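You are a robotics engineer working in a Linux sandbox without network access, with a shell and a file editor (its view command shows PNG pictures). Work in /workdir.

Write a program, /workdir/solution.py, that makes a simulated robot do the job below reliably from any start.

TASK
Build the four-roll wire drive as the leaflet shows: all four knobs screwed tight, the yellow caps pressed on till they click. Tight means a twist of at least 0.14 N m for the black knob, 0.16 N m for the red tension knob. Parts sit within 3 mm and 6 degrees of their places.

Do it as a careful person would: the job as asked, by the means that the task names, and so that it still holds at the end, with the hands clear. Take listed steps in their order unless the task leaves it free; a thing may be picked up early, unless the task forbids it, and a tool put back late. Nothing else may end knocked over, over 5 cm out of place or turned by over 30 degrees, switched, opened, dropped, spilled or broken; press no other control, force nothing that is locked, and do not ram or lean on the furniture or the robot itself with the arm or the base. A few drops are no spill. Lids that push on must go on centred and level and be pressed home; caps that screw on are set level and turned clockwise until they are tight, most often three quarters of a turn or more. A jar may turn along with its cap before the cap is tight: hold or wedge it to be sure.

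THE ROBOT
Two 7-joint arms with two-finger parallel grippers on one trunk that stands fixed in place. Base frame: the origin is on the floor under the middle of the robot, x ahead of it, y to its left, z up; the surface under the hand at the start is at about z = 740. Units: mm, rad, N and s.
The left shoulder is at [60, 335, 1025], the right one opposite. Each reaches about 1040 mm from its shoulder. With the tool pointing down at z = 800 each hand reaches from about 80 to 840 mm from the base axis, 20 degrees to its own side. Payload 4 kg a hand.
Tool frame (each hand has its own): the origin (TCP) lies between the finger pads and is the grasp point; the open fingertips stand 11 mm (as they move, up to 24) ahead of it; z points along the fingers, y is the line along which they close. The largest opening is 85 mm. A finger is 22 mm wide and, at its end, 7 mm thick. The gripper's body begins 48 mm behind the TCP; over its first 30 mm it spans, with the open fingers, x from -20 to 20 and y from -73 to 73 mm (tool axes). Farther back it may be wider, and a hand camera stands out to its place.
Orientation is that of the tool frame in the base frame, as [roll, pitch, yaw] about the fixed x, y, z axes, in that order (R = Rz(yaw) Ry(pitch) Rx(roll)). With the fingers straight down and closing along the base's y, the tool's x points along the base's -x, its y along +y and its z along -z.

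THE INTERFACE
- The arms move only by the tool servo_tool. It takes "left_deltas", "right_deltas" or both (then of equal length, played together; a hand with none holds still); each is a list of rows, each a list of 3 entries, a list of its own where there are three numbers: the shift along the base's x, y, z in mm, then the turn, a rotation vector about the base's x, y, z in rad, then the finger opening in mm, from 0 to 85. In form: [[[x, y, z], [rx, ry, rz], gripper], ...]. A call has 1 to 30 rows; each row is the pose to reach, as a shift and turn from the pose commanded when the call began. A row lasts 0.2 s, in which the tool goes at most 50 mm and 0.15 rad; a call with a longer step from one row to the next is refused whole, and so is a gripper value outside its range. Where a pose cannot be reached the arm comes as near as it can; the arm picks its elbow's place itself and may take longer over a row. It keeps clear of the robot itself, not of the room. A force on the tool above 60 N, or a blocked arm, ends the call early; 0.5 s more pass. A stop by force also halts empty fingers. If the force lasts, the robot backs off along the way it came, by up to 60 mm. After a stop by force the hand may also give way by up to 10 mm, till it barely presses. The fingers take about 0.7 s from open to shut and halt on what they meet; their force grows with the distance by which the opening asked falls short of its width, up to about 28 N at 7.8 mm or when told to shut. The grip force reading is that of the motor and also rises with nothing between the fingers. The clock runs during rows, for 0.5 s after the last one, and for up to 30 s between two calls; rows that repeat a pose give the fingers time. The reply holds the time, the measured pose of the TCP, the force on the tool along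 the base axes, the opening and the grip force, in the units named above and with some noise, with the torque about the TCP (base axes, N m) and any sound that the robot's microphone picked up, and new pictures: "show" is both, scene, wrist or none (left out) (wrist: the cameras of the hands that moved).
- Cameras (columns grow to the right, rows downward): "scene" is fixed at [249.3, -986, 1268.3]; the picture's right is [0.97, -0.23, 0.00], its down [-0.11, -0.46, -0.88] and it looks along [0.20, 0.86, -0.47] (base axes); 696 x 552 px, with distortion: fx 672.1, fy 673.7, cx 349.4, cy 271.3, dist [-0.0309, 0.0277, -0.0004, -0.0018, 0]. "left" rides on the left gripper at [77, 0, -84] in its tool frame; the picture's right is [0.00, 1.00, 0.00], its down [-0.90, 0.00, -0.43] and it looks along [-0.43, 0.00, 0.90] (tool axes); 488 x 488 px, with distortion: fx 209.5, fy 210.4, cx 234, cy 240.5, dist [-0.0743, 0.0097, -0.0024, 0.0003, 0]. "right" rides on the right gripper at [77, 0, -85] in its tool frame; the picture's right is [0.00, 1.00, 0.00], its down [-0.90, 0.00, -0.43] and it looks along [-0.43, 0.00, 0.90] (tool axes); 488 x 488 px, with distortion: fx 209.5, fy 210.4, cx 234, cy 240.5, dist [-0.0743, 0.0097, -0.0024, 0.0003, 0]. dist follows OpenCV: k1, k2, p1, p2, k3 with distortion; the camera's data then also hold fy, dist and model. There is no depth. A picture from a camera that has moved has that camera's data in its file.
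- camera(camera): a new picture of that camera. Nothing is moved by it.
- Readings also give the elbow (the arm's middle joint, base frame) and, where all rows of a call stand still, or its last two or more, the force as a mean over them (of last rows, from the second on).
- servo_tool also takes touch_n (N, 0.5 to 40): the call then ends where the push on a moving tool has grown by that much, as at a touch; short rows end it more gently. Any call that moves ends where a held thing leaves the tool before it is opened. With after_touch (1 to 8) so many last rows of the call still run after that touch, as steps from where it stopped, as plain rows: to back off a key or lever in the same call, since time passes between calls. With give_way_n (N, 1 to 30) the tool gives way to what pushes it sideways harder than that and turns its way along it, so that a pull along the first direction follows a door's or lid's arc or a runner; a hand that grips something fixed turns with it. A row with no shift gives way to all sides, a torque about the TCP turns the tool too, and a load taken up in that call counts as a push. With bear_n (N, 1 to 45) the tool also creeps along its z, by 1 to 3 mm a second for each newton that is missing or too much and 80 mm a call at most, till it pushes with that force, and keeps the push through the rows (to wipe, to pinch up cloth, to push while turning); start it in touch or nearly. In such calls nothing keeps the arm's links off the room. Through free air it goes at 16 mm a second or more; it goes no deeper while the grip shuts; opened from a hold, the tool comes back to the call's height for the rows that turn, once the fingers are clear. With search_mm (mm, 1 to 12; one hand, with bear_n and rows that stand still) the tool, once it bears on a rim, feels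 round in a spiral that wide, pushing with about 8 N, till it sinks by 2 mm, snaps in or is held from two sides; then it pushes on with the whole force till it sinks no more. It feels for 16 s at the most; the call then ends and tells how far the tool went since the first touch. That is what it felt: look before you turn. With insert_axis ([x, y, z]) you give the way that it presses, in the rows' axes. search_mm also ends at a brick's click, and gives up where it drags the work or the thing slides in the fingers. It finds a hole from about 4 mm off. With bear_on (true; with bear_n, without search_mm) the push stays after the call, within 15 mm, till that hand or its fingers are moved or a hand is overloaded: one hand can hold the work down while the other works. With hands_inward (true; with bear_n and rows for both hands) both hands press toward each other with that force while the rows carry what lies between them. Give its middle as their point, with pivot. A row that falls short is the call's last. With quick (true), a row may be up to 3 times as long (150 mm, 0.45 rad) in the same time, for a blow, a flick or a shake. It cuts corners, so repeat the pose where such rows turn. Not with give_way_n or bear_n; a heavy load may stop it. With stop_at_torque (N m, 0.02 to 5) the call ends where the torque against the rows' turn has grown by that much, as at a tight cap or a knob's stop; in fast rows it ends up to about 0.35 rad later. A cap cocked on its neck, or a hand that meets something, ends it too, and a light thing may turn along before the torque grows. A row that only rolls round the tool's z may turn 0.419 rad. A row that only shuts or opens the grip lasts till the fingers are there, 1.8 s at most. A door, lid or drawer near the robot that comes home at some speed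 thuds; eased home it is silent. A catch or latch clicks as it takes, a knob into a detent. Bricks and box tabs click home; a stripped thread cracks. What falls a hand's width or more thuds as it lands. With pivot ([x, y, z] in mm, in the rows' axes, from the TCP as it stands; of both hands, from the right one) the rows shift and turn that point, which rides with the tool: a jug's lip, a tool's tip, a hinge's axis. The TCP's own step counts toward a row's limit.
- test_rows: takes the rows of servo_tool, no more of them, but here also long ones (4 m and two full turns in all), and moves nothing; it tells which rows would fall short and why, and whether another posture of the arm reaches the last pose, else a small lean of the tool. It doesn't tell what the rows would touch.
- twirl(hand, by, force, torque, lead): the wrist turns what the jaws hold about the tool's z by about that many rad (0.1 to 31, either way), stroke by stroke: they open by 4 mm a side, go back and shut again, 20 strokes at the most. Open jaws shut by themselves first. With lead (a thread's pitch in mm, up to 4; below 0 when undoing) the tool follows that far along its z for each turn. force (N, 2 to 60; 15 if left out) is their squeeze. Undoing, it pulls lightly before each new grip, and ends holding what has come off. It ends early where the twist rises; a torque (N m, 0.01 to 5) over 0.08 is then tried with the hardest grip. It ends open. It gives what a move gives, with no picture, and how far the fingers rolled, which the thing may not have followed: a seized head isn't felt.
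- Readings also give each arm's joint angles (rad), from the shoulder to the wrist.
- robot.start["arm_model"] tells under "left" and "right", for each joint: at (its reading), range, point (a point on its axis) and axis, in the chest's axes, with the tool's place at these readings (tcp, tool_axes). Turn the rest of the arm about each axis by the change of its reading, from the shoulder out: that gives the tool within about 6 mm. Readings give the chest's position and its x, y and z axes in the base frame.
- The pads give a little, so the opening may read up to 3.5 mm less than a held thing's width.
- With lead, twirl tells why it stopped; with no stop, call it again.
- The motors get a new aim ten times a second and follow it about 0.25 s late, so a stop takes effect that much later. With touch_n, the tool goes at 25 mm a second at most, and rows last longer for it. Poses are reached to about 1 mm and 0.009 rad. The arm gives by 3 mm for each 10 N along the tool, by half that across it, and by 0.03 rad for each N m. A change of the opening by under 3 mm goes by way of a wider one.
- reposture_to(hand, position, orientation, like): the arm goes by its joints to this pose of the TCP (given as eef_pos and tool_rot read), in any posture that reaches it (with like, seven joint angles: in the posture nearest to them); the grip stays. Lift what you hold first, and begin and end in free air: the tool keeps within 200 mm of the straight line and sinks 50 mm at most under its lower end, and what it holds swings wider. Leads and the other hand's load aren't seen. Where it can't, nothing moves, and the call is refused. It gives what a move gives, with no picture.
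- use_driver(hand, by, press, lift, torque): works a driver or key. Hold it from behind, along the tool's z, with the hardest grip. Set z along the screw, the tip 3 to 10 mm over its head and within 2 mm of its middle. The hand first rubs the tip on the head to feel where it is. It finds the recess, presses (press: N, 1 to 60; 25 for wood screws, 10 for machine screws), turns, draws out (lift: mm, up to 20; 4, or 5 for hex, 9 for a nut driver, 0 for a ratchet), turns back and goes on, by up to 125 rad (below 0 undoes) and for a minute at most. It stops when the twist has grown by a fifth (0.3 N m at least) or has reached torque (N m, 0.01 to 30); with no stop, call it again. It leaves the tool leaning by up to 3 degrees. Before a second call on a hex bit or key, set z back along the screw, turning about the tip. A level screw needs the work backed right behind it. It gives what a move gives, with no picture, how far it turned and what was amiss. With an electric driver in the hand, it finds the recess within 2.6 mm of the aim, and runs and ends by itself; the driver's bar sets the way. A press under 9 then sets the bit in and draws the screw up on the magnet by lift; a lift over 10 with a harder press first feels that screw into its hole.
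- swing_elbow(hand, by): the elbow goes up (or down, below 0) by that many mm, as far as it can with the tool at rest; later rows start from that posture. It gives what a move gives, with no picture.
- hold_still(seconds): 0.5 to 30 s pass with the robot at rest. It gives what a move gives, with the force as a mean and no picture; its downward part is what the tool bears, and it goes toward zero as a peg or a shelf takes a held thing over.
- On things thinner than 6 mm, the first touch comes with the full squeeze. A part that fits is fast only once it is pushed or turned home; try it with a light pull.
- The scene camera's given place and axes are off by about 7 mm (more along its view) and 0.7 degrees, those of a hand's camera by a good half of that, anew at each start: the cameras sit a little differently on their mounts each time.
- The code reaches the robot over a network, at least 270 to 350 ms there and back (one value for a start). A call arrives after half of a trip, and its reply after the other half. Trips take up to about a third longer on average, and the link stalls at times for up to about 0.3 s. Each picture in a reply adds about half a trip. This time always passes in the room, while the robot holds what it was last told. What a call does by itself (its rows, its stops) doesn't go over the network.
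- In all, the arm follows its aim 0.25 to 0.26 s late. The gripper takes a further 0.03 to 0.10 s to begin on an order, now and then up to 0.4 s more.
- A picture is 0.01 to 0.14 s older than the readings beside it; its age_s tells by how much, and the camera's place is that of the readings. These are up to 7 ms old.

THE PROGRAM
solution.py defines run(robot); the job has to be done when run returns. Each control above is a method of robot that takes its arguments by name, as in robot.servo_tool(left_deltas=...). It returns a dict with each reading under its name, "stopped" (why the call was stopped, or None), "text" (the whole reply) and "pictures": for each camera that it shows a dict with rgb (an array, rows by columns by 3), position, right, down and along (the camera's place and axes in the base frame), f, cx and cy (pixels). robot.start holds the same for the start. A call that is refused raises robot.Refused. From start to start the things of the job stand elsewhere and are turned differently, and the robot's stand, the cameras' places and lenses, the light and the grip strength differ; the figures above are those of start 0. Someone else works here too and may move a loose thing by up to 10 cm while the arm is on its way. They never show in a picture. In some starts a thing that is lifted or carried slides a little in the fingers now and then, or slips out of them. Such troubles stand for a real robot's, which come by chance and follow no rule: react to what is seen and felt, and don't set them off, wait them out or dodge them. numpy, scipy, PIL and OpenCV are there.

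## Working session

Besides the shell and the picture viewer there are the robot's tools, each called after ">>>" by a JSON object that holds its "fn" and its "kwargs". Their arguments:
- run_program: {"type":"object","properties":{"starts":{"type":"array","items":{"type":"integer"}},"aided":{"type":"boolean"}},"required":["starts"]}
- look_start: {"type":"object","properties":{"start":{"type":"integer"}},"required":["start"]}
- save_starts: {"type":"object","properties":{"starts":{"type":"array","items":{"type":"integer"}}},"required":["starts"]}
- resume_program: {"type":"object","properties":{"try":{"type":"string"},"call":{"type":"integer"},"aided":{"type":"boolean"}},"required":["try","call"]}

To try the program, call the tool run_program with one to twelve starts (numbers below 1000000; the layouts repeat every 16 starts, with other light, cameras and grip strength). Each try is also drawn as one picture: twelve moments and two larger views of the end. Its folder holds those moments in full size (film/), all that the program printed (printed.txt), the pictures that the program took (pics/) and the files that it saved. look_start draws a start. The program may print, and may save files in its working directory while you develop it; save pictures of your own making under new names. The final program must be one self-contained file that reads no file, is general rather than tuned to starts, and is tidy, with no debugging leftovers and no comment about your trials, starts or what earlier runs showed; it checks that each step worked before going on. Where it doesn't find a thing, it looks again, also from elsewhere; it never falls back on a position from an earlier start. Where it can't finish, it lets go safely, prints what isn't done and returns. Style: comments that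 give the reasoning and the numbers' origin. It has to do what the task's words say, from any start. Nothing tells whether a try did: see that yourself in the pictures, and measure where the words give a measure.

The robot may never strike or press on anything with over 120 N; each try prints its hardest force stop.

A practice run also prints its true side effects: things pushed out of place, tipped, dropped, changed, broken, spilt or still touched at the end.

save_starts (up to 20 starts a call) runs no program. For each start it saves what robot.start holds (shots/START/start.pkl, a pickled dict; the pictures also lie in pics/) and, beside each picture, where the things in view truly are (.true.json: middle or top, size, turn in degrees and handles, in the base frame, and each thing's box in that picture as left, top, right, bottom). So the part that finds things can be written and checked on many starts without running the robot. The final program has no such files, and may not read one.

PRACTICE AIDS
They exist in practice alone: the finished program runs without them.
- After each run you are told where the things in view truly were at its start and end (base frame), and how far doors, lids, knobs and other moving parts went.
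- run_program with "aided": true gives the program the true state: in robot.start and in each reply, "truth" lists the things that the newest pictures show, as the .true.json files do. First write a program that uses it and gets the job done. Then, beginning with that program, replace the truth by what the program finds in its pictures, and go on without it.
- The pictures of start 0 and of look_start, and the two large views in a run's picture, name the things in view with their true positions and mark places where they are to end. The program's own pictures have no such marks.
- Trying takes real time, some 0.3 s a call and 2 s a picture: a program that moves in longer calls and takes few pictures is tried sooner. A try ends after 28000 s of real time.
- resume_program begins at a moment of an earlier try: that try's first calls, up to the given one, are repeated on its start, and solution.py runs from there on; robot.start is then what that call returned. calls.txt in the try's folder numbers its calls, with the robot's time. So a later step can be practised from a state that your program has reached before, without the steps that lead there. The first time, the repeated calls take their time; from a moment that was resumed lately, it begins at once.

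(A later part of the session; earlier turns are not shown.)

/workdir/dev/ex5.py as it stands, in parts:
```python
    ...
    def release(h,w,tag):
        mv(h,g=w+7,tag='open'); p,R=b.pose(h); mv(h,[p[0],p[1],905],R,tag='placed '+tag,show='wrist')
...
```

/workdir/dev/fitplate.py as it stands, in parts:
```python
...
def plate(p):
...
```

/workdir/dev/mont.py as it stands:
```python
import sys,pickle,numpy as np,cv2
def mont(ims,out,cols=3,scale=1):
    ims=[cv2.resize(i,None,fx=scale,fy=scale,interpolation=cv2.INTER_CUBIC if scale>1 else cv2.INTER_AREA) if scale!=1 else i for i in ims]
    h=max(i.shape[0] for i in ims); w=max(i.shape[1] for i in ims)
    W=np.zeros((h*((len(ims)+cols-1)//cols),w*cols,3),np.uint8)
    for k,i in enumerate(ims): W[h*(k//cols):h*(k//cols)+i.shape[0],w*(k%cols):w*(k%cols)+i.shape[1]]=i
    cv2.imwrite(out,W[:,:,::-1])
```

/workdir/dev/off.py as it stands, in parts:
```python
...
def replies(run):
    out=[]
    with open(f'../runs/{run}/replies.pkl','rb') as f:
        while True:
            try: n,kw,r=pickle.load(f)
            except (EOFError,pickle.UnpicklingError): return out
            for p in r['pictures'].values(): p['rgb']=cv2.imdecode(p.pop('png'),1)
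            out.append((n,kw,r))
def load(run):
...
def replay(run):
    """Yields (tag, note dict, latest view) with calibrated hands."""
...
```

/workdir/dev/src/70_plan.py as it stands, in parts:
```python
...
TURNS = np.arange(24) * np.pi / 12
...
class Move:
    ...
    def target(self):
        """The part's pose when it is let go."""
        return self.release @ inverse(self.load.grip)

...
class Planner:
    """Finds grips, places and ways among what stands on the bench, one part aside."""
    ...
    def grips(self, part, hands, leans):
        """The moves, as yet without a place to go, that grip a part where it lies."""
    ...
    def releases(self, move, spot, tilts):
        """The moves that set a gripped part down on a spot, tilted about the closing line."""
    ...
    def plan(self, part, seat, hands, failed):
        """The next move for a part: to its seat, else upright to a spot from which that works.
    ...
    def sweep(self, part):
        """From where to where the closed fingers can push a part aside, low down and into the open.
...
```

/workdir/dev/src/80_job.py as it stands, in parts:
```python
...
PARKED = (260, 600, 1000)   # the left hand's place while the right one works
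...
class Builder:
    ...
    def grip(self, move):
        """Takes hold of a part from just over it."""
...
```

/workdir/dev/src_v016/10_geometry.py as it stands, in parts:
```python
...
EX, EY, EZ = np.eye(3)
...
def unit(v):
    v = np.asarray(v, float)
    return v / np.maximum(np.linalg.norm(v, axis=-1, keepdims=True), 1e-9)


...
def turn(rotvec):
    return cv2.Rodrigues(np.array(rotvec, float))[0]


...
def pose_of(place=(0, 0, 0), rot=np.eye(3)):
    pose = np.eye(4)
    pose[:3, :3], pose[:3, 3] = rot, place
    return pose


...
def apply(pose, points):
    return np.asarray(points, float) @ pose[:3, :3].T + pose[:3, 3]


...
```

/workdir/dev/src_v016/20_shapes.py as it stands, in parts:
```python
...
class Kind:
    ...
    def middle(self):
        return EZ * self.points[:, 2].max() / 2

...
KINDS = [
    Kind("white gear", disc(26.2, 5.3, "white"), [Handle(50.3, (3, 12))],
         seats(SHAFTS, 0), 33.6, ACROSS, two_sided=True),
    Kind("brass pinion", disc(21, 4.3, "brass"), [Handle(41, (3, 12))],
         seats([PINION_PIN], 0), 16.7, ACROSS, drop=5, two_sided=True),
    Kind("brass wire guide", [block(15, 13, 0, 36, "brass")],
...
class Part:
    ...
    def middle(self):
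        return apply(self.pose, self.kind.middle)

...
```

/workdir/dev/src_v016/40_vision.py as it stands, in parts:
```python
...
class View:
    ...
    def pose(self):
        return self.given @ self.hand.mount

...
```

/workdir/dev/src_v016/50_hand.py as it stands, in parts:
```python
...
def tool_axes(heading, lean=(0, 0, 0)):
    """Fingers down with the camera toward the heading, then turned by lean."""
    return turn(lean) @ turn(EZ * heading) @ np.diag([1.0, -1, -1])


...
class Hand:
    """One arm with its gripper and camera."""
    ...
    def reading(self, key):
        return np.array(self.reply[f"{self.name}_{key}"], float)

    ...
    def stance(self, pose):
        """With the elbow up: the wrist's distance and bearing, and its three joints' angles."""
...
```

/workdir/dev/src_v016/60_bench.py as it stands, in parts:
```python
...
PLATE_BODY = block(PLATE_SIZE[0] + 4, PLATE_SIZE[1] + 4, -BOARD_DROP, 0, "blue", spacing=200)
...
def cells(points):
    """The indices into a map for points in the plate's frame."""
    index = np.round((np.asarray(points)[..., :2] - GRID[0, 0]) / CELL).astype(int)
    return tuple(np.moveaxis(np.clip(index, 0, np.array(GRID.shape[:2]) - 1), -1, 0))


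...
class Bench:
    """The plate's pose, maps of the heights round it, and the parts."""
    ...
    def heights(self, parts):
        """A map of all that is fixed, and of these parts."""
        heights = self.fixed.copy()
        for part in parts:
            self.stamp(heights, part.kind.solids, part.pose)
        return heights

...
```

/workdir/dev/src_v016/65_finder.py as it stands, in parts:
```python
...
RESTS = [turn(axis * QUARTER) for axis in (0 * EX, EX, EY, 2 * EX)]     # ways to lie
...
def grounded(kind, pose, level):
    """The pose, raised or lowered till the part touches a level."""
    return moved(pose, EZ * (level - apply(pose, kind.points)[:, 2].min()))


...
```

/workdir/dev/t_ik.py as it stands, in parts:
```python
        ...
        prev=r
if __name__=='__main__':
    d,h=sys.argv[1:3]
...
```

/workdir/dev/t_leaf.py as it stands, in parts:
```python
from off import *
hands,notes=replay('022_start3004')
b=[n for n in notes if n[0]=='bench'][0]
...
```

```bash
cd /workdir/dev; head -24 ../runs/022_start3011/log.txt | cut -c1-330; echo; sed -n '/===== white wire guide/,/===== grooved/p' ../runs/022_start3009/log.txt | grep -v "g 85" | cut -c1-240
```

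```text
  1 2.3s/3 R 25  [372.3, -421.8, 1063.0] F [0.1, 0.7, -0.2] Tz 0.0 g 85.2 0.1 j [0.9, 1.8, 0.9, 2.0, 3.1] ['right hand out of reach, approached as far as the arm can: row 8 (row 8: joint 6, 7 at its end (1 is at the shoulder); short by 11.0 mm and 0.105 rad)'] 
  2 15.1s/22 R reposture_to {'like': [-0.94, 0.12, 0, 1.89, 0, 1.13, 0.94], 'position': [372.3, -421.8, 1063.0], 'orientation': [-3.14, 0.005, -2.201]} [372.4, -422.0, 1062.8] F [-0.2, 0.6, 0.3] Tz -0.04 g 85.2 0.1 j [-1.1, 1.7, -0.7, 1.8, -0.9]  
  3 21.9s/32 L 30  [497.3, 65.3, 941.6] F [0.3, -0.2, 1.1] Tz 0.0 g 85.2 0.1 j [0.1, 1.8, 0.3, 0.7, 1.8]  
  3 21.9s/32 R 30  [471.5, -400.9, 967.8] F [-0.5, -0.3, -0.6] Tz 0.01 g 85.2 0.1 j [-2.2, 2.0, -0.5, 0.8, 2.3]  
  4 24.6s/41 L 10 {'show': 'wrist'} [498.5, 64.9, 942.9] F [0.9, 0.4, 0.2] Tz -0.01 g 85.2 0.1 j [0.1, 1.8, 0.3, 0.7, 1.8] ['right hand out of reach, approached as far as the arm can: row 9 (row 9: joint 1, 7 at its end (1 is at the shoulder); short by 4.0 mm and 0.07 rad)'] 
  4 24.6s/41 R 10 {'show': 'wrist'} [497.9, -393.2, 946.0] F [1.1, 0.7, 0.1] Tz 0.0 g 85.2 0.0 j [-2.7, 2.0, -0.3, 0.6, 3.1] ['right hand out of reach, approached as far as the arm can: row 9 (row 9: joint 1, 7 at its end (1 is at the shoulder); short by 4.0 mm and 0.07 rad)'] 
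  5 28.8s/52 L 15 {'show': 'wrist'} [529.4, -10.1, 878.9] F [0.6, 0.6, 0.1] Tz 0.05 g 85.2 0.1 j [-0.1, 1.6, -0.6, 0.8, 1.6]  
  5 28.8s/52 R 15 {'show': 'wrist'} [524.8, -321.4, 879.9] F [0.0, 0.2, -0.8] Tz 0.02 g 85.2 0.0 j [-2.3, 1.6, -1.0, 1.4, 2.6]  
  6 33.5s/63 L 18 {'show': 'wrist'} [332.8, -16.6, 976.0] F [-0.1, 0.3, 0.4] Tz 0.0 g 85.2 0.0 j [0.6, 1.6, -0.2, 1.2, -0.7]  
  6 33.5s/63 R 18 {'show': 'wrist'} [330.3, -312.9, 978.7] F [0.2, -0.3, 0.7] Tz 0.01 g 85.2 0.0 j [-1.2, 2.1, -0.6, 1.3, 0.8]  
  7 36.2s/71 L 8 {'show': 'wrist'} [573.0, -12.9, 975.8] F [0.8, 0.6, 0.2] Tz 0.0 g 85.2 0.0 j [0.5, 0.9, -0.4, 1.5, -0.4]  
  7 36.2s/71 R 8 {'show': 'wrist'} [571.8, -312.8, 972.8] F [-0.9, 0.0, 0.1] Tz 0.02 g 85.2 0.1 j [-1.8, 1.4, -0.9, 1.6, 0.6]  
  8 39.0s/80 L 8 {'show': 'wrist'} [573.0, 214.8, 976.9] F [0.0, -0.5, 0.6] Tz -0.01 g 85.2 0.1 j [0.6, 1.3, -0.3, 1.3, 0.0]  
  8 39.0s/80 R 8 {'show': 'wrist'} [571.1, -546.6, 977.1] F [0.0, -0.7, 0.3] Tz 0.02 g 85.2 0.1 j [-1.9, 1.2, -0.9, 1.6, 1.0]  
  9 41.8s/87 L 8 {'show': 'wrist'} [332.1, 212.6, 974.4] F [-0.4, -0.2, -0.1] Tz 0.0 g 85.2 0.1 j [0.5, 2.1, -0.0, 1.0, -0.4]  
  9 41.8s/87 R 8 {'show': 'wrist'} [332.1, -544.9, 975.2] F [0.6, -0.1, 0.5] Tz 0.01 g 85.2 0.0 j [-1.6, 1.9, -0.6, 1.3, 1.4]  
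stock 18 []
===== white gear [ 524.8 -114.2  799.7]
plan left 47 True part [578.   60.9 755.7] 0.0 to [ 525. -114.  824.] [587.57  -0.48  -0.     0.91   1.53] [653.31  -0.76  -0.     1.18   2.34]
  10 62.1s/135 L 16 {'show': 'wrist'} [575.2, 58.5, 824.8] F [-0.19, -0.46, 0.05] Tz 0.0 g 62.6 0.1 j [0.6, 1.3, -0.5, 1.1, -1.2]  
  10 62.1s/135 R 16 {'show': 'wrist'} [260.3, -601.7, 999.6] F [0.15, -0.07, 0.18] Tz 0.02 g 85.2 0.1 j [-1.6, 1.9, -0.5, 1.3, 1.6]  
  11 63.6s/141 L 2 {'show': 'wrist'} [578.0, 60.0, 824.3] F [0.0, 0.3, -0.4] Tz 0.01 g 62.6 0.1 j [0.6, 1.3, -0.5, 1.1, -1.2]  
seen [578.2  60.6 755.7] 0.0 score 0.97 0.65 
  12 66.9s/145 L 7 {'touch_n': 12} [579.0, 60.1, 772.2] F [-0.2, 0.1, -0.7] Tz 0.01 g 62.6 0.0 j [0.6, 1.3, -0.6, 1.0, -1.1]  

===== white wire guide [ 545.1 -109.4  799.9]
plan right 39 True part [ 385.1 -378.9  767.9] 0.0 to [ 545. -109.  845.] [338.1   -0.14  -0.     0.41  -2.21] [549.3    0.43  -0.     0.94  -2.  ]
  67 265.5s/638 R 11 {'show': 'wrist'} [382.9, -378.5, 845.0] F [0.01, -0.12, 0.28] Tz -0.03 g 24.7 0.1 j [0.5, 2.2, -0.3, 0.6, -1.8]  
seen [ 385.7 -378.3  767.9] 0.0 score 0.94 0.90 
  68 268.8s/645 R 7 {'touch_n': 12} [385.2, -378.2, 793.9] F [1.3, -0.1, 0.2] Tz -0.02 g 24.7 0.1 j [0.4, 2.2, -0.5, 0.5, -1.7]  
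  69 270.1s/648 R 1  [385.3, -378.2, 794.1] F [0.14, 0.0, -0.27] Tz 0.02 g 12.7 45.1 j [0.4, 2.2, -0.5, 0.5, -1.7]  
  70 273.9s/661 R 15 {'show': 'wrist'} [544.8, -108.9, 860.4] F [-0.4, 0.1, 0.3] Tz 0.01 g 12.7 45.3 j [0.3, 1.5, -0.2, 1.0, -1.8]  
held [ 1.13  0.05 -0.04  0.55] [-0.13  2.38 -0.03  0.55]  
  71 275.5s/667 R 2  [545.2, -107.2, 855.5] F [1.0, -0.3, 0.4] Tz -0.02 g 12.7 45.0 j [0.3, 1.5, -0.2, 1.0, -1.8]  
  72 277.5s/674 R 5 {'touch_n': 7} [545.2, -108.3, 847.8] F [-0.2, 0.8, 0.4] Tz 0.05 g 12.7 44.6 j [0.3, 1.5, -0.2, 1.0, -1.8] ["stopped in row 5 (right hand): the force on the tool changed by as much as was asked; the commanded pose now li
  73 279.1s/682 R 3 {'touch_n': 7} [545.5, -108.0, 847.8] F [0.1, -0.7, 0.8] Tz 0.02 g 12.7 44.7 j [0.3, 1.5, -0.2, 1.0, -1.8] ["stopped in row 3 (right hand): the force on the tool changed by as much as was asked; the commanded pose now li
  74 296.5s/780 R 3 {'bear_n': 9, 'search_mm': 5} [543.4, -108.1, 847.6] F [0.11, -1.25, 7.69] Tz -0.01 g 12.7 44.6 j [0.3, 1.5, -0.2, 0.9, -1.8] ['the right tool went since the first touch: [-1.8, -0.2, -0.1]'] 
left 3.5
  75 298.0s/791 R 3 {'touch_n': 7} [543.5, -108.2, 847.5] F [-3.1, -0.6, 15.7] Tz 0.0 g 12.7 44.8 j [0.3, 1.5, -0.2, 0.9, -1.8]  
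  76 315.0s/884 R 3 {'bear_n': 9, 'search_mm': 5} [543.8, -108.7, 847.4] F [-0.78, -0.32, 8.02] Tz 0.03 g 12.7 44.9 j [0.4, 1.5, -0.2, 0.9, -1.8] ['the right tool went since the first touch: [0.1, -0.7, 0.1]'] 
left 3.3
  77 316.5s/895 R 3 {'touch_n': 7} [543.9, -108.8, 847.3] F [-3.4, 1.0, 12.8] Tz 0.03 g 12.7 44.7 j [0.4, 1.5, -0.2, 0.9, -1.8]  
  78 333.5s/989 R 3 {'bear_n': 9, 'search_mm': 5} [545.5, -106.5, 847.9] F [0.06, 1.06, 7.95] Tz -0.05 g 12.7 44.9 j [0.4, 1.4, -0.2, 1.0, -1.8] ['the right tool went since the first touch: [1.6, 2.5, 0.3]'] 
left 3.8
SETBACK it does not go onto its seat
===== white wire guide [ 545.1 -109.4  799.9]
  79 337.6s/1004 R 16 {'show': 'wrist'} [389.4, -374.4, 811.0] F [-0.3, -0.2, 0.2] Tz 0.02 g 12.7 44.4 j [0.5, 2.2, -0.4, 0.6, -1.8]  
  80 339.0s/1007 R 2 {'show': 'wrist'} [388.3, -376.1, 812.1] F [0.2, 0.7, 0.3] Tz 0.02 g 12.7 44.6 j [0.5, 2.2, -0.4, 0.6, -1.8]  
held [-0.23  0.04 -0.01  0.78] [-1.34  2.13 -0.    0.85]  
  81 341.4s/1011 R 7 {'touch_n': 5} [388.7, -375.7, 797.6] F [-0.7, 0.4, 0.9] Tz 0.0 g 12.7 44.6 j [0.5, 2.2, -0.5, 0.5, -1.8] ["stopped in row 6 (right hand): the force on the tool changed by as much as was asked; the commanded pose now li
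  82 342.9s/1016 R 3 {'touch_n': 5} [388.6, -375.7, 797.6] F [0.0, 0.0, 0.9] Tz -0.02 g 12.7 45.1 j [0.5, 2.2, -0.5, 0.5, -1.8] ["stopped in row 3 (right hand): the force on the tool changed by as much as was asked; the commanded pose now l
  83 345.2s/1020 R 6 {'show': 'wrist'} [388.4, -376.1, 837.0] F [-0.1, 0.3, 0.3] Tz -0.01 g 20.7 0.1 j [0.6, 2.2, -0.4, 0.6, -1.9]  
down [ 387.7 -376.9  767.9] 0.0 
stock 18 []
plan right 39 True part [ 387.2 -377.5  767.9] 0.0 to [ 545. -109.  845.] [339.88  -0.14  -0.     0.41   0.92] [549.3    0.43  -0.     0.94   1.14]
  91 402.2s/1096 R 15 {'show': 'wrist'} [385.7, -374.7, 844.6] F [0.17, -0.32, -0.28] Tz 0.0 g 24.8 0.0 j [-0.3, 2.2, 0.2, 0.6, 0.7]  
  92 403.8s/1099 R 2 {'show': 'wrist'} [386.9, -378.4, 845.0] F [0.1, 0.5, 0.3] Tz -0.03 g 24.8 0.1 j [-0.3, 2.2, 0.2, 0.6, 0.7]  
seen [ 387.  -377.   767.9] 0.0 score 0.95 0.83 
  93 407.1s/1101 R 7 {'touch_n': 12} [386.2, -378.9, 794.7] F [-0.9, 0.1, 0.3] Tz 0.01 g 24.8 0.0 j [-0.3, 2.2, 0.3, 0.4, 0.6]  
  94 408.6s/1104 R 1  [386.4, -379.0, 795.0] F [-0.01, 0.06, 0.2] Tz 0.0 g 13.6 45.3 j [-0.3, 2.2, 0.3, 0.4, 0.6]  
  95 412.4s/1112 R 15 {'show': 'wrist'} [546.0, -112.8, 861.4] F [0.0, -1.0, -0.3] Tz -0.01 g 13.6 44.5 j [-0.5, 1.4, 0.4, 1.0, 0.8]  
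held [-0.6   0.01 -0.01  0.81] [-0.74  0.26 -0.01  0.81]  
  96 414.0s/1113 R 2  [545.2, -111.8, 854.5] F [0.7, 0.7, 0.8] Tz 0.0 g 13.6 44.9 j [-0.5, 1.5, 0.4, 1.0, 0.8]  
  97 415.8s/1116 R 5 {'touch_n': 7} [545.3, -112.1, 844.9] F [0.9, 1.0, 2.1] Tz 0.01 g 12.8 45.2 j [-0.5, 1.5, 0.4, 1.0, 0.8]  
left -0.1
  98 418.1s/1120 R 6 {'show': 'wrist'} [545.0, -111.8, 882.7] F [-0.1, 0.5, 0.5] Tz -0.02 g 20.9 0.0 j [-0.5, 1.4, 0.4, 1.1, 0.9]  
placed rise -0.0 0.93 0.52 
===== pressure arm [565.4 -50.9 799.9]
plan right 63 True part [514.3  79.  766.9] 0.0 to [565. -64. 839.] [625.38   0.72  -0.     1.04   2.16] [585.18   0.49  -0.     1.01   1.  ]
  99 422.1s/1124 R 14 {'show': 'wrist'} [529.8, 75.6, 839.5] F [0.07, 0.41, -0.16] Tz 0.01 g 20.9 0.0 j [-0.8, 1.1, 0.7, 1.3, 1.8]  
seen [514.8  78.8 766.9] 0.0 score 0.95 0.91 
  100 425.7s/1127 R 7 {'touch_n': 12} [527.0, 75.7, 788.9] F [0.2, 0.3, -0.3] Tz 0.01 g 20.9 0.1 j [-0.7, 1.1, 0.7, 1.2, 1.8]  
  101 427.2s/1131 R 1  [527.0, 75.8, 789.2] F [-0.08, 0.42, -0.02] Tz -0.04 g 7.9 44.4 j [-0.7, 1.1, 0.7, 1.2, 1.8]  
  102 429.4s/1136 R 18 {'show': 'wrist'} [532.8, 54.0, 864.3] F [0.3, -0.5, 2.2] Tz 0.0 g 0.1 36.0 j [-0.7, 1.1, 0.6, 1.3, 1.6] ['stopped in row 7 (right hand): the held thing left the tool; the commanded pose is now the measured one'] 
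SETBACK stopped in row 7 (right hand): the held thing left the tool
===== pressure arm [565.4 -50.9 799.9]
  103 431.8s/1140 R 6 {'show': 'wrist'} [531.4, 55.6, 904.0] F [-0.8, 0.2, 0.0] Tz -0.03 g 7.9 0.1 j [-0.7, 1.0, 0.6, 1.3, 1.6]  
stock 18 []
plan left 61 True part [518.7  76.8 766.9] 0.0 to [565. -64. 839.] [542.51  -0.5   -0.     0.82   0.5 ] [654.21  -0.67  -0.     1.21  -0.78]
  111 497.2s/1244 L 16 {'show': 'wrist'} [529.6, 76.0, 836.6] F [0.15, -0.25, -0.13] Tz -0.02 g 20.4 0.1 j [-0.1, 1.5, 0.1, 0.9, -0.6]  
  112 498.8s/1250 L 2 {'show': 'wrist'} [533.1, 75.4, 839.1] F [0.1, 0.3, 0.2] Tz 0.01 g 20.4 0.0 j [-0.1, 1.5, 0.1, 0.9, -0.6]  
seen [518.8  77.  766.9] 0.0 score 0.95 0.90 
  113 502.5s/1252 L 7 {'touch_n': 12} [533.3, 75.1, 788.4] F [-0.5, -0.5, 0.0] Tz -0.01 g 20.4 0.1 j [-0.1, 1.5, 0.1, 0.8, -0.6]  
  114 503.9s/1255 L 1  [533.1, 75.1, 788.4] F [0.25, -0.03, 0.07] Tz -0.05 g 7.9 45.2 j [-0.1, 1.5, 0.1, 0.8, -0.6]  
  115 507.1s/1261 L 18 {'show': 'wrist'} [555.9, -16.8, 885.7] F [0.8, -0.3, -0.4] Tz -0.02 g 0.0 33.2 j [-0.3, 1.1, 0.3, 1.2, 0.2] ['stopped in row 12 (left hand): the held thing left the tool; the commanded pose is now the measured one'] 
SETBACK stopped in row 12 (left hand): the held thing left the tool
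===== pressure arm [565.4 -50.9 799.9]
  116 509.5s/1264 L 6 {'show': 'wrist'} [557.8, -16.8, 926.7] F [-0.1, -0.2, 0.8] Tz 0.03 g 7.9 0.0 j [-0.3, 1.0, 0.3, 1.3, 0.2]  
stock 18 []
plan left 53 True part [556.2  70.8 766.9] 0.0 to [565. -51. 827.] [564.11  -0.48  -0.     0.85   0.65] [643.89  -0.65  -0.     1.16  -0.92]
  123 571.1s/1364 L 15 {'show': 'wrist'} [555.6, 70.4, 825.9] F [0.26, -0.08, -0.29] Tz -0.02 g 30.8 0.0 j [-0.1, 1.4, 0.1, 1.0, -0.7]  
seen [556.6  70.9 766.9] 0.0 score 0.95 0.89 
  124 574.9s/1368 L 7 {'touch_n': 12} [556.1, 72.0, 776.4] F [0.0, -0.1, 0.5] Tz 0.02 g 30.8 0.0 j [-0.1, 1.4, 0.1, 0.9, -0.7]  
  125 576.6s/1371 L 1  [556.0, 72.0, 776.7] F [0.08, 0.04, 0.19] Tz 0.0 g 18.8 45.2 j [-0.1, 1.4, 0.1, 0.9, -0.7]  
  126 580.1s/1376 L 20 {'show': 'wrist'} [561.6, -12.3, 874.0] F [-0.2, -0.2, -0.8] Tz 0.04 g 0.3 36.1 j [-0.4, 1.1, 0.3, 1.2, 0.2] ['stopped in row 14 (left hand): the held thing left the tool; the commanded pose is now the measured one'] 
SETBACK stopped in row 14 (left hand): the held thing left the tool
===== pressure arm [565.4 -50.9 799.9]
  127 582.6s/1379 L 6 {'show': 'wrist'} [562.3, -11.4, 914.3] F [-0.2, -0.1, 0.3] Tz 0.03 g 8.0 0.0 j [-0.4, 1.0, 0.3, 1.3, 0.2]  
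stock 18 []
SWEEP [656.  71. 776.] [617.  49. 776.]
  134 644.5s/1470 L 17  [658.7, 73.1, 826.9] F [0.45, -0.21, 0.04] Tz 0.0 g 0.0 24.4 j [-0.1, 0.9, 0.1, 1.2, -0.5]  
  135 645.8s/1473 L 2  [657.4, 71.1, 826.9] F [0.6, 0.6, 0.6] Tz 0.0 g 0.0 24.7 j [-0.1, 0.9, 0.1, 1.2, -0.5]  
  136 648.8s/1479 L 7 {'touch_n': 8} [656.5, 70.6, 776.3] F [-0.2, -0.8, -0.3] Tz -0.01 g 0.0 25.2 j [-0.1, 1.0, 0.1, 1.1, -0.5]  
  137 652.2s/1489 L 13 {'touch_n': 5} [617.7, 47.9, 776.1] F [0.1, -0.3, -1.5] Tz -0.02 g 0.0 24.2 j [-0.1, 1.1, 0.1, 1.0, -0.5]  
SETBACK there was no room to grip it
===== pressure arm [565.4 -50.9 799.9]
  138 654.4s/1495 L 6 {'show': 'wrist'} [618.9, 47.7, 817.1] F [0.3, 0.2, 0.1] Tz -0.02 g 8.0 0.2 j [-0.1, 1.1, 0.1, 1.1, -0.5]  
stock 18 []
plan left 95 False part [553.2  38.6 759.4] 1.57 to [588. 191. 786.] [511.38  -0.24  -0.86   0.68   1.17] [673.17  -0.66   0.77   1.72   2.43]
  145 717.2s/1603 L 24 {'show': 'wrist'} [567.2, 56.6, 827.8] F [0.24, 0.23, -0.23] Tz -0.02 g 19.5 0.0 j [-0.1, 1.6, -0.6, 0.7, -1.4]  
seen [553.2  38.9 759.4] 1.57 score 0.85 0.67 
  146 721.1s/1608 L 7 {'touch_n': 12} [566.6, 56.3, 777.0] F [0.3, -0.7, 0.1] Tz -0.01 g 19.5 0.0 j [-0.2, 1.6, -0.7, 0.6, -1.3]  
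  147 722.6s/1611 L 1  [566.5, 55.9, 778.4] F [0.0, -0.02, 0.8] Tz -0.03 g 7.8 44.8 j [-0.2, 1.6, -0.7, 0.6, -1.3]  
  148 727.9s/1619 L 22 {'show': 'wrist'} [588.7, 190.5, 802.6] F [-0.1, -1.2, -0.9] Tz 0.01 g 7.8 44.3 j [0.6, 0.9, 0.3, 1.6, -2.2]  
held [-0.49  0.05 -0.01  0.73] [-0.28 -0.15 -0.02  0.74]  
  149 730.5s/1621 L 7 {'touch_n': 5} [589.6, 190.3, 784.2] F [-0.4, -0.8, -0.8] Tz 0.0 g 7.8 45.0 j [0.6, 0.8, 0.3, 1.6, -2.2]  
  150 732.8s/1625 L 6 {'show': 'wrist'} [587.8, 190.8, 823.8] F [-0.2, -0.7, 0.9] Tz 0.01 g 15.5 0.0 j [0.6, 0.9, 0.3, 1.6, -2.1]  
down [575.7 210.  766.9] 0.0 
===== pressure arm [565.4 -50.9 799.9]
plan left 63 True part [575.7 210.  766.9] 0.0 to [565. -51. 827.] [533.5   -0.23  -0.     0.78   0.24] [643.89  -0.65  -0.     1.16  -0.92]
  151 739.1s/1631 L 24 {'show': 'wrist'} [575.7, 209.8, 826.4] F [0.27, 0.11, 0.01] Tz 0.02 g 31.6 0.1 j [-0.2, 1.5, 0.2, 0.9, -0.4]  
seen [575.9 209.9 766.9] 0.0 score 0.95 0.89 
  152 742.5s/1634 L 7 {'touch_n': 12} [576.2, 209.0, 775.9] F [0.3, -0.1, -0.7] Tz -0.01 g 31.6 0.0 j [-0.2, 1.5, 0.2, 0.8, -0.4]  
  153 744.0s/1638 L 1  [575.9, 209.1, 776.5] F [0.02, -0.11, 0.13] Tz 0.02 g 19.1 45.2 j [-0.2, 1.5, 0.2, 0.8, -0.4]  
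  154 748.6s/1646 L 19 {'show': 'wrist'} [565.8, -52.2, 860.0] F [0.6, 0.0, -0.9] Tz 0.0 g 19.1 45.0 j [-0.5, 1.0, 0.5, 1.3, 0.7]  
held [-0.09  0.05  0.01  0.7 ] [-0.14  0.13  0.01  0.71]  
  155 750.1s/1648 L 2  [566.0, -52.3, 853.6] F [0.6, 0.1, -0.8] Tz -0.01 g 19.1 44.7 j [-0.5, 1.0, 0.5, 1.3, 0.7]  
  156 752.5s/1653 L 7 {'touch_n': 7} [565.9, -50.9, 836.1] F [0.3, -0.3, -1.0] Tz -0.01 g 19.1 44.6 j [-0.5, 1.0, 0.5, 1.2, 0.7]  
left -0.7
  157 754.7s/1658 L 6 {'show': 'wrist'} [566.3, -51.6, 875.6] F [-0.4, 0.3, 1.1] Tz 0.01 g 26.6 0.1 j [-0.5, 0.9, 0.5, 1.3, 0.7]  
placed rise 0.6 0.97 0.75 
===== pressure arm [ 565.5 -167.9  799.9]
plan right 71 True part [ 445.4 -508.5  765.8] 0.16 to [ 566. -168.  827.] [453.37  -0.53   0.21   0.69   2.22] [543.13   0.31  -0.     0.89  -1.88]
  158 760.7s/1666 L 21 {'show': 'wrist'} [260.0, 599.3, 999.0] F [-0.15, 0.35, -0.11] Tz 0.01 g 26.6 0.1 j [0.0, 1.9, -0.0, 1.1, 0.9]  
  158 760.7s/1666 R 21 {'show': 'wrist'} [446.3, -512.2, 826.9] F [0.12, 0.26, 0.29] Tz 0.01 g 30.8 0.0 j [-0.0, 1.8, -0.2, 0.8, 2.2]  
seen [ 444.9 -507.9  765.8] 0.16 score 0.95 0.88 
  159 765.1s/1671 R 7 {'touch_n': 12} [444.6, -509.7, 776.5] F [0.2, 0.0, 0.5] Tz 0.0 g 30.8 0.1 j [-0.1, 1.9, -0.2, 0.7, 2.2]  
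  160 766.3s/1673 R 1  [444.6, -509.8, 776.7] F [0.2, -0.33, 0.37] Tz 0.0 g 18.8 44.9 j [-0.1, 1.9, -0.2, 0.7, 2.2]  
  161 773.2s/1683 R 30  [565.1, -168.3, 867.9] F [0.3, -0.1, 0.3] Tz -0.01 g 18.8 44.4 j [0.8, 1.5, -0.6, 1.1, -1.4]  
  162 774.4s/1685 R 2 {'show': 'wrist'} [564.5, -167.4, 860.9] F [-0.2, -0.7, -1.6] Tz 0.02 g 18.8 44.9 j [0.8, 1.5, -0.6, 1.1, -1.4]  
held [-0.11 -0.32 -0.    0.83] [ 0.19 -1.41 -0.    0.89]  
  163 775.9s/1688 R 2  [564.1, -167.3, 854.6] F [-0.5, 0.5, -0.5] Tz 0.0 g 18.8 44.8 j [0.8, 1.5, -0.6, 1.1, -1.4]  
  164 778.1s/1693 R 7 {'touch_n': 7} [564.8, -168.4, 836.2] F [2.0, -1.8, 0.8] Tz 0.05 g 18.8 44.5 j [0.8, 1.5, -0.7, 1.1, -1.4]  
left -1.3
  165 780.3s/1698 R 6 {'show': 'wrist'} [564.1, -167.5, 876.7] F [0.8, 0.9, 0.1] Tz 0.02 g 26.7 0.1 j [0.8, 1.5, -0.6, 1.2, -1.4]  
placed rise 0.5 0.98 0.80 
===== grooved drive roll [524.6 -64.5 811.9]
```

```bash
cd /workdir/dev; cp -r src src_v022; cat > t_start.py <<'E'
from off import *
rows=[]
for f in sorted(glob.glob('../shots/*/start.pkl')):
    s=pickle.load(open(f,'rb')); rows.append((f.split('/')[-2],s))
for d in sorted(glob.glob('../runs/022*')+glob.glob('../runs/01[56]*')):
    with open(d+'/replies.pkl','rb') as f: s=pickle.load(f)[2]
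    for p in s['pictures'].values(): p['rgb']=cv2.imdecode(p.pop('png'),1)
    rows.append((d.split('start')[-1],s))
seen=set()
for n,s in rows:
    robot=types.SimpleNamespace(start=s)
    key=int(n)%16
    if key in seen and n!='3011': continue
    seen.add(key)
    for name in('left','right'):
        h=Hand(robot,name); print(n,key,name[0],h.pose[:3,3].round(),h.reading('joint angles'),np.round(h.stance(h.pose),2))
print([ (j['range']) for j in s['arm_model']['left']['joints']] if 'joints' in s['arm_model']['left'] else s['arm_model']['left'])
E
python3 t_start.py | cut -c1-400
```

```text
0 0 l [ 429.  166. 1065.] [-0.05  0.28 -0.62  1.52  0.17  1.39  2.56] [534.29  -0.42   0.     1.38  -2.72]
0 0 r [ 434. -151. 1106.] [ 0.04  0.29 -0.56  1.37  0.15  1.52  2.55] [570.21   0.45   0.     1.51   2.69]
1 1 l [ 539.   68. 1079.] [ 0.33  0.61 -0.38  0.94  0.21  1.62  2.51] [655.93  -0.5    0.     1.61  -2.64]
1 1 r [ 462. -350. 1072.] [ 0.84  0.41  1.33  1.55 -0.4   1.5  -2.64] [538.1   -0.05   0.     1.4   -3.09]
10 10 l [ 484.  248. 1067.] [-0.1   0.32 -0.41  1.43  0.13  1.41  2.83] [556.53  -0.2    0.     1.41  -2.95]
10 10 r [ 431. -160. 1061.] [-0.12  0.32 -0.75  1.51  0.22  1.39  2.49] [535.17   0.43  -0.     1.37   2.71]
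1000 8 l [ 376.   17. 1056.] [ 0.76  0.33 -0.02  1.43  0.01  1.38  2.36] [560.82  -0.78   0.     1.38  -2.36]
1000 8 r [ 532. -400. 1030.] [ 0.45  0.54  1.01  1.41 -0.46  1.44 -2.59] [570.78  -0.14   0.     1.34  -3.  ]
1001 9 l [ 459.  292. 1103.] [-0.48  0.29 -0.8   1.42  0.21  1.51  2.84] [557.54  -0.1    0.     1.49  -3.04]
1001 9 r [ 515. -175. 1020.] [-0.16  0.56 -0.83  1.37  0.41  1.39  2.47] [569.09   0.33   0.     1.32   2.81]
1003 11 l [ 450.   96. 1076.] [ 0.26  0.38 -0.42  1.33  0.15  1.47  2.47] [581.2   -0.54  -0.     1.46  -2.6 ]
1003 11 r [ 460. -290. 1096.] [-0.74  0.58 -1.48  1.43  0.58  1.64  2.47] [553.65   0.11   0.     1.47   3.04]
1004 12 l [ 419.  189. 1102.] [ 0.04  0.2  -0.41  1.48  0.08  1.49  2.69] [546.27  -0.38   0.     1.48  -2.76]
1004 12 r [ 426. -172. 1079.] [-0.21  0.31 -0.84  1.49  0.23  1.44  2.5 ] [540.58   0.41   0.     1.42   2.73]
1005 13 l [ 443.  124. 1053.] [ 0.08  0.36 -0.6   1.45  0.21  1.39  2.46] [550.88  -0.5    0.     1.37  -2.64]
1005 13 r [ 427. -170. 1121.] [-0.09  0.27 -0.68  1.36  0.17  1.57  2.57] [570.83   0.42   0.     1.55   2.73]
1006 14 l [ 512.  362. 1035.] [ 0.53  0.45  0.93  1.48 -0.36  1.4  -2.73] [553.84   0.07   0.     1.33   3.08]
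1006 14 r [ 454.  -72. 1031.] [ 0.34  0.43 -0.38  1.39  0.16  1.35  2.42] [567.8    0.59  -0.     1.34   2.55]
1007 15 l [ 450.   93. 1043.] [ 0.28  0.39 -0.39  1.41  0.15  1.37  2.46] [562.89  -0.55  -0.     1.36  -2.59]
1007 15 r [ 436. -325. 1066.] [-0.93  0.58 -1.55  1.59  0.58  1.54  2.5 ] [514.2    0.02   0.     1.36   3.12]
1010 2 l [ 440.  132. 1072.] [ 0.01  0.36 -0.68  1.42  0.23  1.44  2.45] [558.32  -0.48   0.     1.42  -2.66]
1010 2 r [ 508. -193. 1024.] [-0.2   0.52 -0.82  1.4   0.38  1.38  2.52] [561.51   0.3   -0.     1.32   2.84]
1011 3 l [ 531.  117. 1025.] [ 0.07  0.6  -0.67  1.22  0.36  1.44  2.45] [603.    -0.43  -0.     1.39  -2.71]
1011 3 r [ 466. -280. 1039.] [-0.7   0.6  -1.38  1.56  0.59  1.48  2.43] [521.29   0.13  -0.     1.3    3.01]
1012 4 l [ 472.  269. 1068.] [-0.2   0.29 -0.47  1.48  0.13  1.4   2.87] [546.07  -0.15  -0.     1.4   -2.99]
1012 4 r [ 432. -159. 1081.] [-0.12  0.32 -0.77  1.46  0.22  1.45  2.49] [549.23   0.44   0.     1.43   2.71]
1013 5 l [ 426.  172. 1118.] [-0.23  0.31 -0.89  1.38  0.24  1.56  2.5 ] [566.67  -0.41  -0.     1.54  -2.73]
1013 5 r [ 519. -162. 1034.] [-0.1   0.56 -0.79  1.31  0.39  1.44  2.48] [583.92   0.35   0.     1.37   2.79]
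1014 6 l [ 448.  102. 1067.] [ 0.24  0.37 -0.43  1.36  0.15  1.44  2.48] [572.26  -0.53  -0.     1.43  -2.61]
1014 6 r [ 502. -209. 1044.] [-0.29  0.51 -0.91  1.39  0.4   1.43  2.52] [563.49   0.27  -0.     1.36   2.87]
1015 7 l [ 509.  190. 1031.] [-0.2   0.53 -0.84  1.38  0.39  1.41  2.51] [567.21  -0.31   0.     1.34  -2.83]
1015 7 r [ 423. -179. 1080.] [-0.21  0.28 -0.8   1.51  0.2   1.44  2.54] [537.09   0.4   -0.     1.42   2.74]
3011 3 l [ 374.   34. 1038.] [ 0.69  0.31 -0.09  1.51  0.03  1.32  2.36] [540.03  -0.76  -0.     1.32  -2.38]
3011 3 r [ 420. -346. 1094.] [ 2.03 -0.63  1.34  1.61  0.62  1.67  2.47] [521.76  -0.04  -0.     1.44  -3.1 ]
{'at': [0.68679, 0.31049, -0.08866, 1.51163, 0.02793, 1.32069, 2.36318], 'range': [[-3.05433, 3.05433], [-2.19911, 2.19911], [-3.05433, 3.05433], [0.03491, 2.53073], [-3.05433, 3.05433], [-2.04204, 2.04204], [-3.05433, 3.05433]], 'point': [[60.0, 330.0, -128.4], [63.4, 334.2, 0.0], [117.1, 298.3, 200.3], [162.4, 253.0, 400.8], [301.8, 106.7, 349.4], [374.8, 34.5, 323.2], [374.6, 34.4, 155.7]], 'ax
```

```bash
cd /workdir/dev; cat cache.py ed.py; cat > mkbench.py <<'E'
from off import *
out=[]
for d in sorted(glob.glob('../runs/022*')):
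    run=d.split('/')[-1]
    hands,notes=replay(run)
    b=notes[0]; B=Bench(b[1]['plate'],b[2])
    out.append((run,{k:v for k,v in B.__dict__.items() if k!='screens'},b[1]['loose']))
pickle.dump(out,open('benches.pkl','wb'))
E
time python3 mkbench.py
cat > t_mc.py <<'E'
from off import *
import collections
R=replies('022_start3004')[:1]; robot=types.SimpleNamespace(start=R[0][2]); hands=[Hand(robot,n) for n in ('left','right')]
for h in hands: h.aim=pose_of(np.multiply(PARKED,(1,h.side,1)),tool_axes(0))
BS=pickle.load(open('benches.pkl','rb'))
def case(seed):
    rng=np.random.default_rng(seed)
    run,d,loose=BS[rng.integers(len(BS))]
    B=Bench.__new__(Bench); B.__dict__.update(d); B.screens=[(PLATE_BODY,B.plate)]
    order=[(k,s) for k in KINDS for s in k.seats]; n=rng.integers(len(order)); kind,seat=order[n]
    B.fitted=[Part(k,B.plate@s) for k,s in order[:n]]
    B.loose=[Part(KINDS[k],p) for k,p in loose if k>KINDS.index(kind)]
    H=B.heights(B.loose+B.fitted)
    def place(rot,xy):
        p=pose_of(np.r_[xy,0]-rot@kind.middle,rot); level=B.ground[cells(np.array(xy))]
        if level>-1: return None
        p=grounded(kind,p,level); q=apply(p,kind.points)
        return p if (q[:,2]-H[cells(q)]).min()>-0.5 else None
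    while True:
        ri=rng.choice(4,p=[.25,.3,.3,.15])
        if kind.period>4 and ri>=2: ri=1
        yaw=rng.uniform(0,6.283); rot=turn(EZ*yaw)@RESTS[ri]
        xy=rng.uniform((-130,-220),(130,220)); p=place(rot,xy)
        if p is not None: break
    rolls=ri in(1,2) and not kind.period
    way=np.cross(rot[:,2],EZ)[:2] if rolls else unit(rng.normal(size=2))
    for s in np.arange(1,rng.exponential(120 if rolls and not kind.twist else 25),1.0):
        q=place(rot,xy+way*s)
        if q is None:
            if B.ground[cells(xy+way*s)]<-55 and apply(p,kind.points)[:,2].min()>-55: continue
            break
        if not B.open[cells(xy+way*s)]: break
        p=q
    part=Part(kind,B.plate@p); B.loose.append(part)
    return B,part,B.plate@seat,ri
def outcome(B,part,seat):
    """Follows plans as if each worked."""
    res=[]
    for _ in range(5):
        P=Planner(B,part); m=P.plan(part,seat,hands,[])
        if not m:
            try: P.sweep(part,*([hands] if 'hands' in P.sweep.__code__.co_varnames else [])); return res+['SWEEP']
            except Setback: return res+['NONE']
        res.append(round(m.cost))
        if m.direct: return res
        part.pose=grounded(part.kind,m.target,B.plate[2,3]-50)
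    return res+['LOOP']
if __name__=='__main__':
    cnt=collections.Counter()
    seeds=range(int(sys.argv[1]),int(sys.argv[2])) if len(sys.argv)==3 else map(int,sys.argv[1].split(','))
    for seed in seeds:
        B,part,seat,ri=case(seed); loc=apply(B.to_plate,part.middle).round(); w=part.middle.round(); ax=part.pose[:3,2].round(1)
        t0=time.time(); o=outcome(B,part,seat); tag=o[-1] if isinstance(o[-1],str) else len(o); cnt[tag]+=1
        if isinstance(tag,str): print(seed,part.kind.name,ri,loc,w,ax,o,round(time.time()-t0),flush=True)
    print(cnt)
E
(timeout 500 python3 t_mc.py 0 150 > /tmp/a.txt 2>&1 &) ; time timeout 500 python3 t_mc.py 150 300 > /tmp/b.txt 2>&1; sleep 5; cat /tmp/a.txt /tmp/b.txt
```

```text
# caches the survey views of runs (calibrated geometry) for quick colour experiments
from off import *
import off
def replies_n(run,n):
    out=[]
    with open(f'../runs/{run}/replies.pkl','rb') as f:
        while sum(len(r['pictures'])>=2 for _,_,r in out)<n:
            try: a,kw,r=pickle.load(f)
            except EOFError: break
            if a=='note': break
            for p in r['pictures'].values(): p['rgb']=cv2.imdecode(p.pop('png'),1)
            out.append((a,kw,r))
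    return out
def survey(run,n=7):
    off.replies=lambda run: replies_n(run,n)
    return load(run)
def runs_of(*ps): return [d.split('/')[-1] for p in ps for d in sorted(glob.glob(f'../runs/{p}'+('' if 'start' in p else '*')))]
def sub(f,a,b):
    import glob
    f=glob.glob(f'/workdir/dev/src/{f}*')[0]
    s=open(f).read(); assert s.count(a)==1,(f,a,s.count(a)); open(f,'w').write(s.replace(a,b))
6 grooved drive roll 1 [-22. 203. -30.] [563. 143. 770.] [ 0.7  0.7 -0. ] ['SWEEP'] 0
11 brass pinion 1 [ -82. -125.  -29.] [ 453. -134.  771.] [-0.6  0.8 -0. ] ['SWEEP'] 0
23 yellow axle cap 2 [-72.  41. -42.] [ 362. -119.  758.] [ 0.7  0.7 -0. ] ['NONE'] 0
26 grooved drive roll 1 [-79.  31. -30.] [506.  72. 770.] [-0.7  0.7 -0. ] ['SWEEP'] 0
27 yellow axle cap 1 [-87. 150. -42.] [348. -10. 758.] [ 0.7 -0.7  0. ] [204, 186, 195, 194, 194, 'LOOP'] 4
30 brass wire guide 3 [-71. -45. -32.] [464. -54. 768.] [ 0. -0. -1.] ['NONE'] 0
34 white gear 2 [ 83. -13. -24.] [ 518. -173.  776.] [ 0.7 -0.7  0. ] ['SWEEP'] 0
40 yellow axle cap 2 [-227. -210.  -52.] [ 208. -220.  748.] [ 0.9 -0.4  0. ] [201, 191, 192, 191, 192, 'LOOP'] 4
42 yellow axle cap 1 [  17. -137.  -42.] [ 552. -146.  758.] [-0.8 -0.6  0. ] ['NONE'] 0
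53 white gear 2 [ 182. -135.  -34.] [ 718. -244.  766.] [-0.5  0.9 -0. ] ['NONE'] 0
57 yellow axle cap 1 [-30. 136. -42.] [405. -24. 758.] [ 0.9 -0.4  0. ] ['NONE'] 0
69 black pressure roll 2 [ -36. -146.  -30.] [ 398. -306.  770.] [-1.  -0.3 -0. ] ['SWEEP'] 0
97 yellow axle cap 1 [ 200. -132.  -52.] [ 735. -140.  748.] [-0.1  1.  -0. ] ['NONE'] 0
104 black knob 2 [-76. -60. -36.] [ 409. -119.  765.] [ 0.2  1.  -0. ] ['NONE'] 0
130 grooved drive roll 1 [  66. -145.  -30.] [ 550. -204.  770.] [-1.  -0.2 -0. ] ['SWEEP'] 0
131 black pressure roll 2 [-100. -142.  -30.] [ 485. -201.  770.] [-1.  -0.2 -0. ] ['SWEEP'] 0
141 yellow axle cap 3 [-108.   24.  -42.] [427. -36. 758.] [ 0. -0. -1.] [239, 176, 188, 192, 192, 'LOOP'] 6
Counter({1: 49, 2: 43, 3: 39, 'SWEEP': 7, 'NONE': 7, 'LOOP': 3, 4: 2})
150 white gear 2 [-104.  -85.  -24.] [331. -95. 776.] [ 0.5 -0.9  0. ] ['SWEEP'] 0
151 grooved drive roll 1 [ 82. -30. -30.] [567. -89. 770.] [ 0. -1.  0.] ['SWEEP'] 0
155 white wire guide 2 [ 72. -76. -38.] [607. -85. 762.] [ 0.2  1.  -0. ] ['NONE'] 0
167 brass pinion 2 [-101.  153.  -29.] [434.  43. 771.] [-0.9 -0.4  0. ] ['SWEEP'] 0
182 brass pinion 2 [ 96. -24. -29.] [ 631. -133.  771.] [-0.3 -0.9  0. ] ['SWEEP'] 0
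201 red tension knob 1 [ -4. 150. -38.] [481.  40. 762.] [ 0.8 -0.6  0. ] ['NONE'] 0
212 black pressure roll 2 [ 82.  19. -30.] [ 516. -141.  770.] [ 0.4 -0.9  0. ] ['SWEEP'] 0
214 white gear 1 [ 89. -19. -24.] [ 523. -179.  776.] [ 0.3 -1.   0. ] ['SWEEP'] 0
226 yellow axle cap 2 [ 78.  24. -42.] [663.  65. 758.] [ 1.  -0.3  0. ] [267, 193, 193, 193, 193, 'LOOP'] 4
227 grooved drive roll 1 [-38. 146. -30.] [497.  86. 770.] [ 0.9 -0.5  0. ] ['SWEEP'] 0
239 white gear 1 [-83. 151. -24.] [452.  42. 776.] [ 0.8  0.6 -0. ] ['SWEEP'] 0
256 yellow axle cap 3 [ -28. -133.  -42.] [ 557. -192.  758.] [ 0. -0. -1.] ['NONE'] 0
259 black pressure roll 2 [  46. -143.  -30.] [ 481. -104.  770.] [-0.7 -0.7  0. ] ['SWEEP'] 0
278 yellow axle cap 3 [109. 180. -42.] [544. 170. 758.] [ 0. -0. -1.] [231, 190, 193, 193, 193, 'LOOP'] 4
280 red tension knob 2 [ 69. 149. -38.] [605.  89. 762.] [ 0.1 -1.   0. ] ['NONE'] 0
283 yellow axle cap 1 [-71.  39. -42.] [464.  30. 758.] [ 0.3  1.  -0. ] ['NONE'] 0
292 yellow axle cap 2 [  80. -107.  -42.] [ 615. -266.  758.] [-0.1 -1.   0. ] ['NONE'] 0
293 yellow axle cap 2 [383. 326. -52.] [917. 318. 748.] [-0.3  1.  -0. ] ['SWEEP'] 0
Counter({2: 48, 1: 42, 3: 38, 'SWEEP': 10, 'NONE': 6, 4: 4, 'LOOP': 2})
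real	0m23.610s
user	0m33.079s
sys	0m0.783s

real	1m30.372s
user	1m10.324s
sys	0m0.670s
```

```bash
cd /workdir/dev; cat > t_mc1.py <<'E'
from t_mc import *
B,part,seat,ri=case(int(sys.argv[1]))
for _ in range(4):
    P=Planner(B,part); m=P.plan(part,seat,hands,[])
    print('at',part.middle,part.pose[:3,2],'->',m.hand.name,round(m.cost),'grasp z',m.grasp[:3,2],'rel z',m.release[:3,2],m.target[:3,3],m.target[:3,2])
    g=P.grips(part,hands,TURNS)
    st=[x for x in g if x.load.grip[2,2]<-0.35]
    print('  standing',[(x.hand.name[0],round(x.cost),x.load.grip[2,2].round(2),x.load.grip[2,0].round(2)) for x in st])
    spots=P.spots(part.kind,(part.middle+seat[:3,3])/2); print('  spots',len(spots))
    for x in st[:8]: print('   ',sum(bool(P.releases(x,s,(0,))) for s in spots[:60]),end='')
    print()
    part.pose=grounded(part.kind,m.target,B.plate[2,3]-50)
E
python3 t_mc1.py 27
```

```text
at [347.63  -9.59 758.02] [ 0.69 -0.72  0.  ] -> left 204 grasp z [ 0. -0. -1.] rel z [ 0. -0. -1.] [324.73 -42.18 758.02] [-0. -1.  0.]
  standing [('r', 96, np.float64(-0.5), np.float64(-0.87))]
  spots 185
    0
at [324.73 -49.98 758.02] [-0. -1.  0.] -> right 186 grasp z [-0.   -0.26 -0.97] rel z [-0.   -0.26 -0.97] [324.72 -72.18 760.64] [-0. -1.  0.]
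  standing [('l', 74, np.float64(-0.5), np.float64(0.87))]
  spots 185
    0
at [324.72 -79.98 758.02] [-0. -1.  0.] -> right 195 grasp z [-0.   -0.26 -0.97] rel z [-0.   -0.26 -0.97] [ 324.7  -102.18  761.01] [-0. -1.  0.]
  standing [('l', 74, np.float64(-0.5), np.float64(0.87))]
  spots 185
    0
at [ 324.7  -109.98  758.02] [-0. -1.  0.] -> right 194 grasp z [-0.   -0.26 -0.97] rel z [-0.   -0.26 -0.97] [ 324.7  -102.18  761.01] [-0. -1.  0.]
  standing [('l', 75, np.float64(-0.5), np.float64(0.87))]
  spots 185
    0
```

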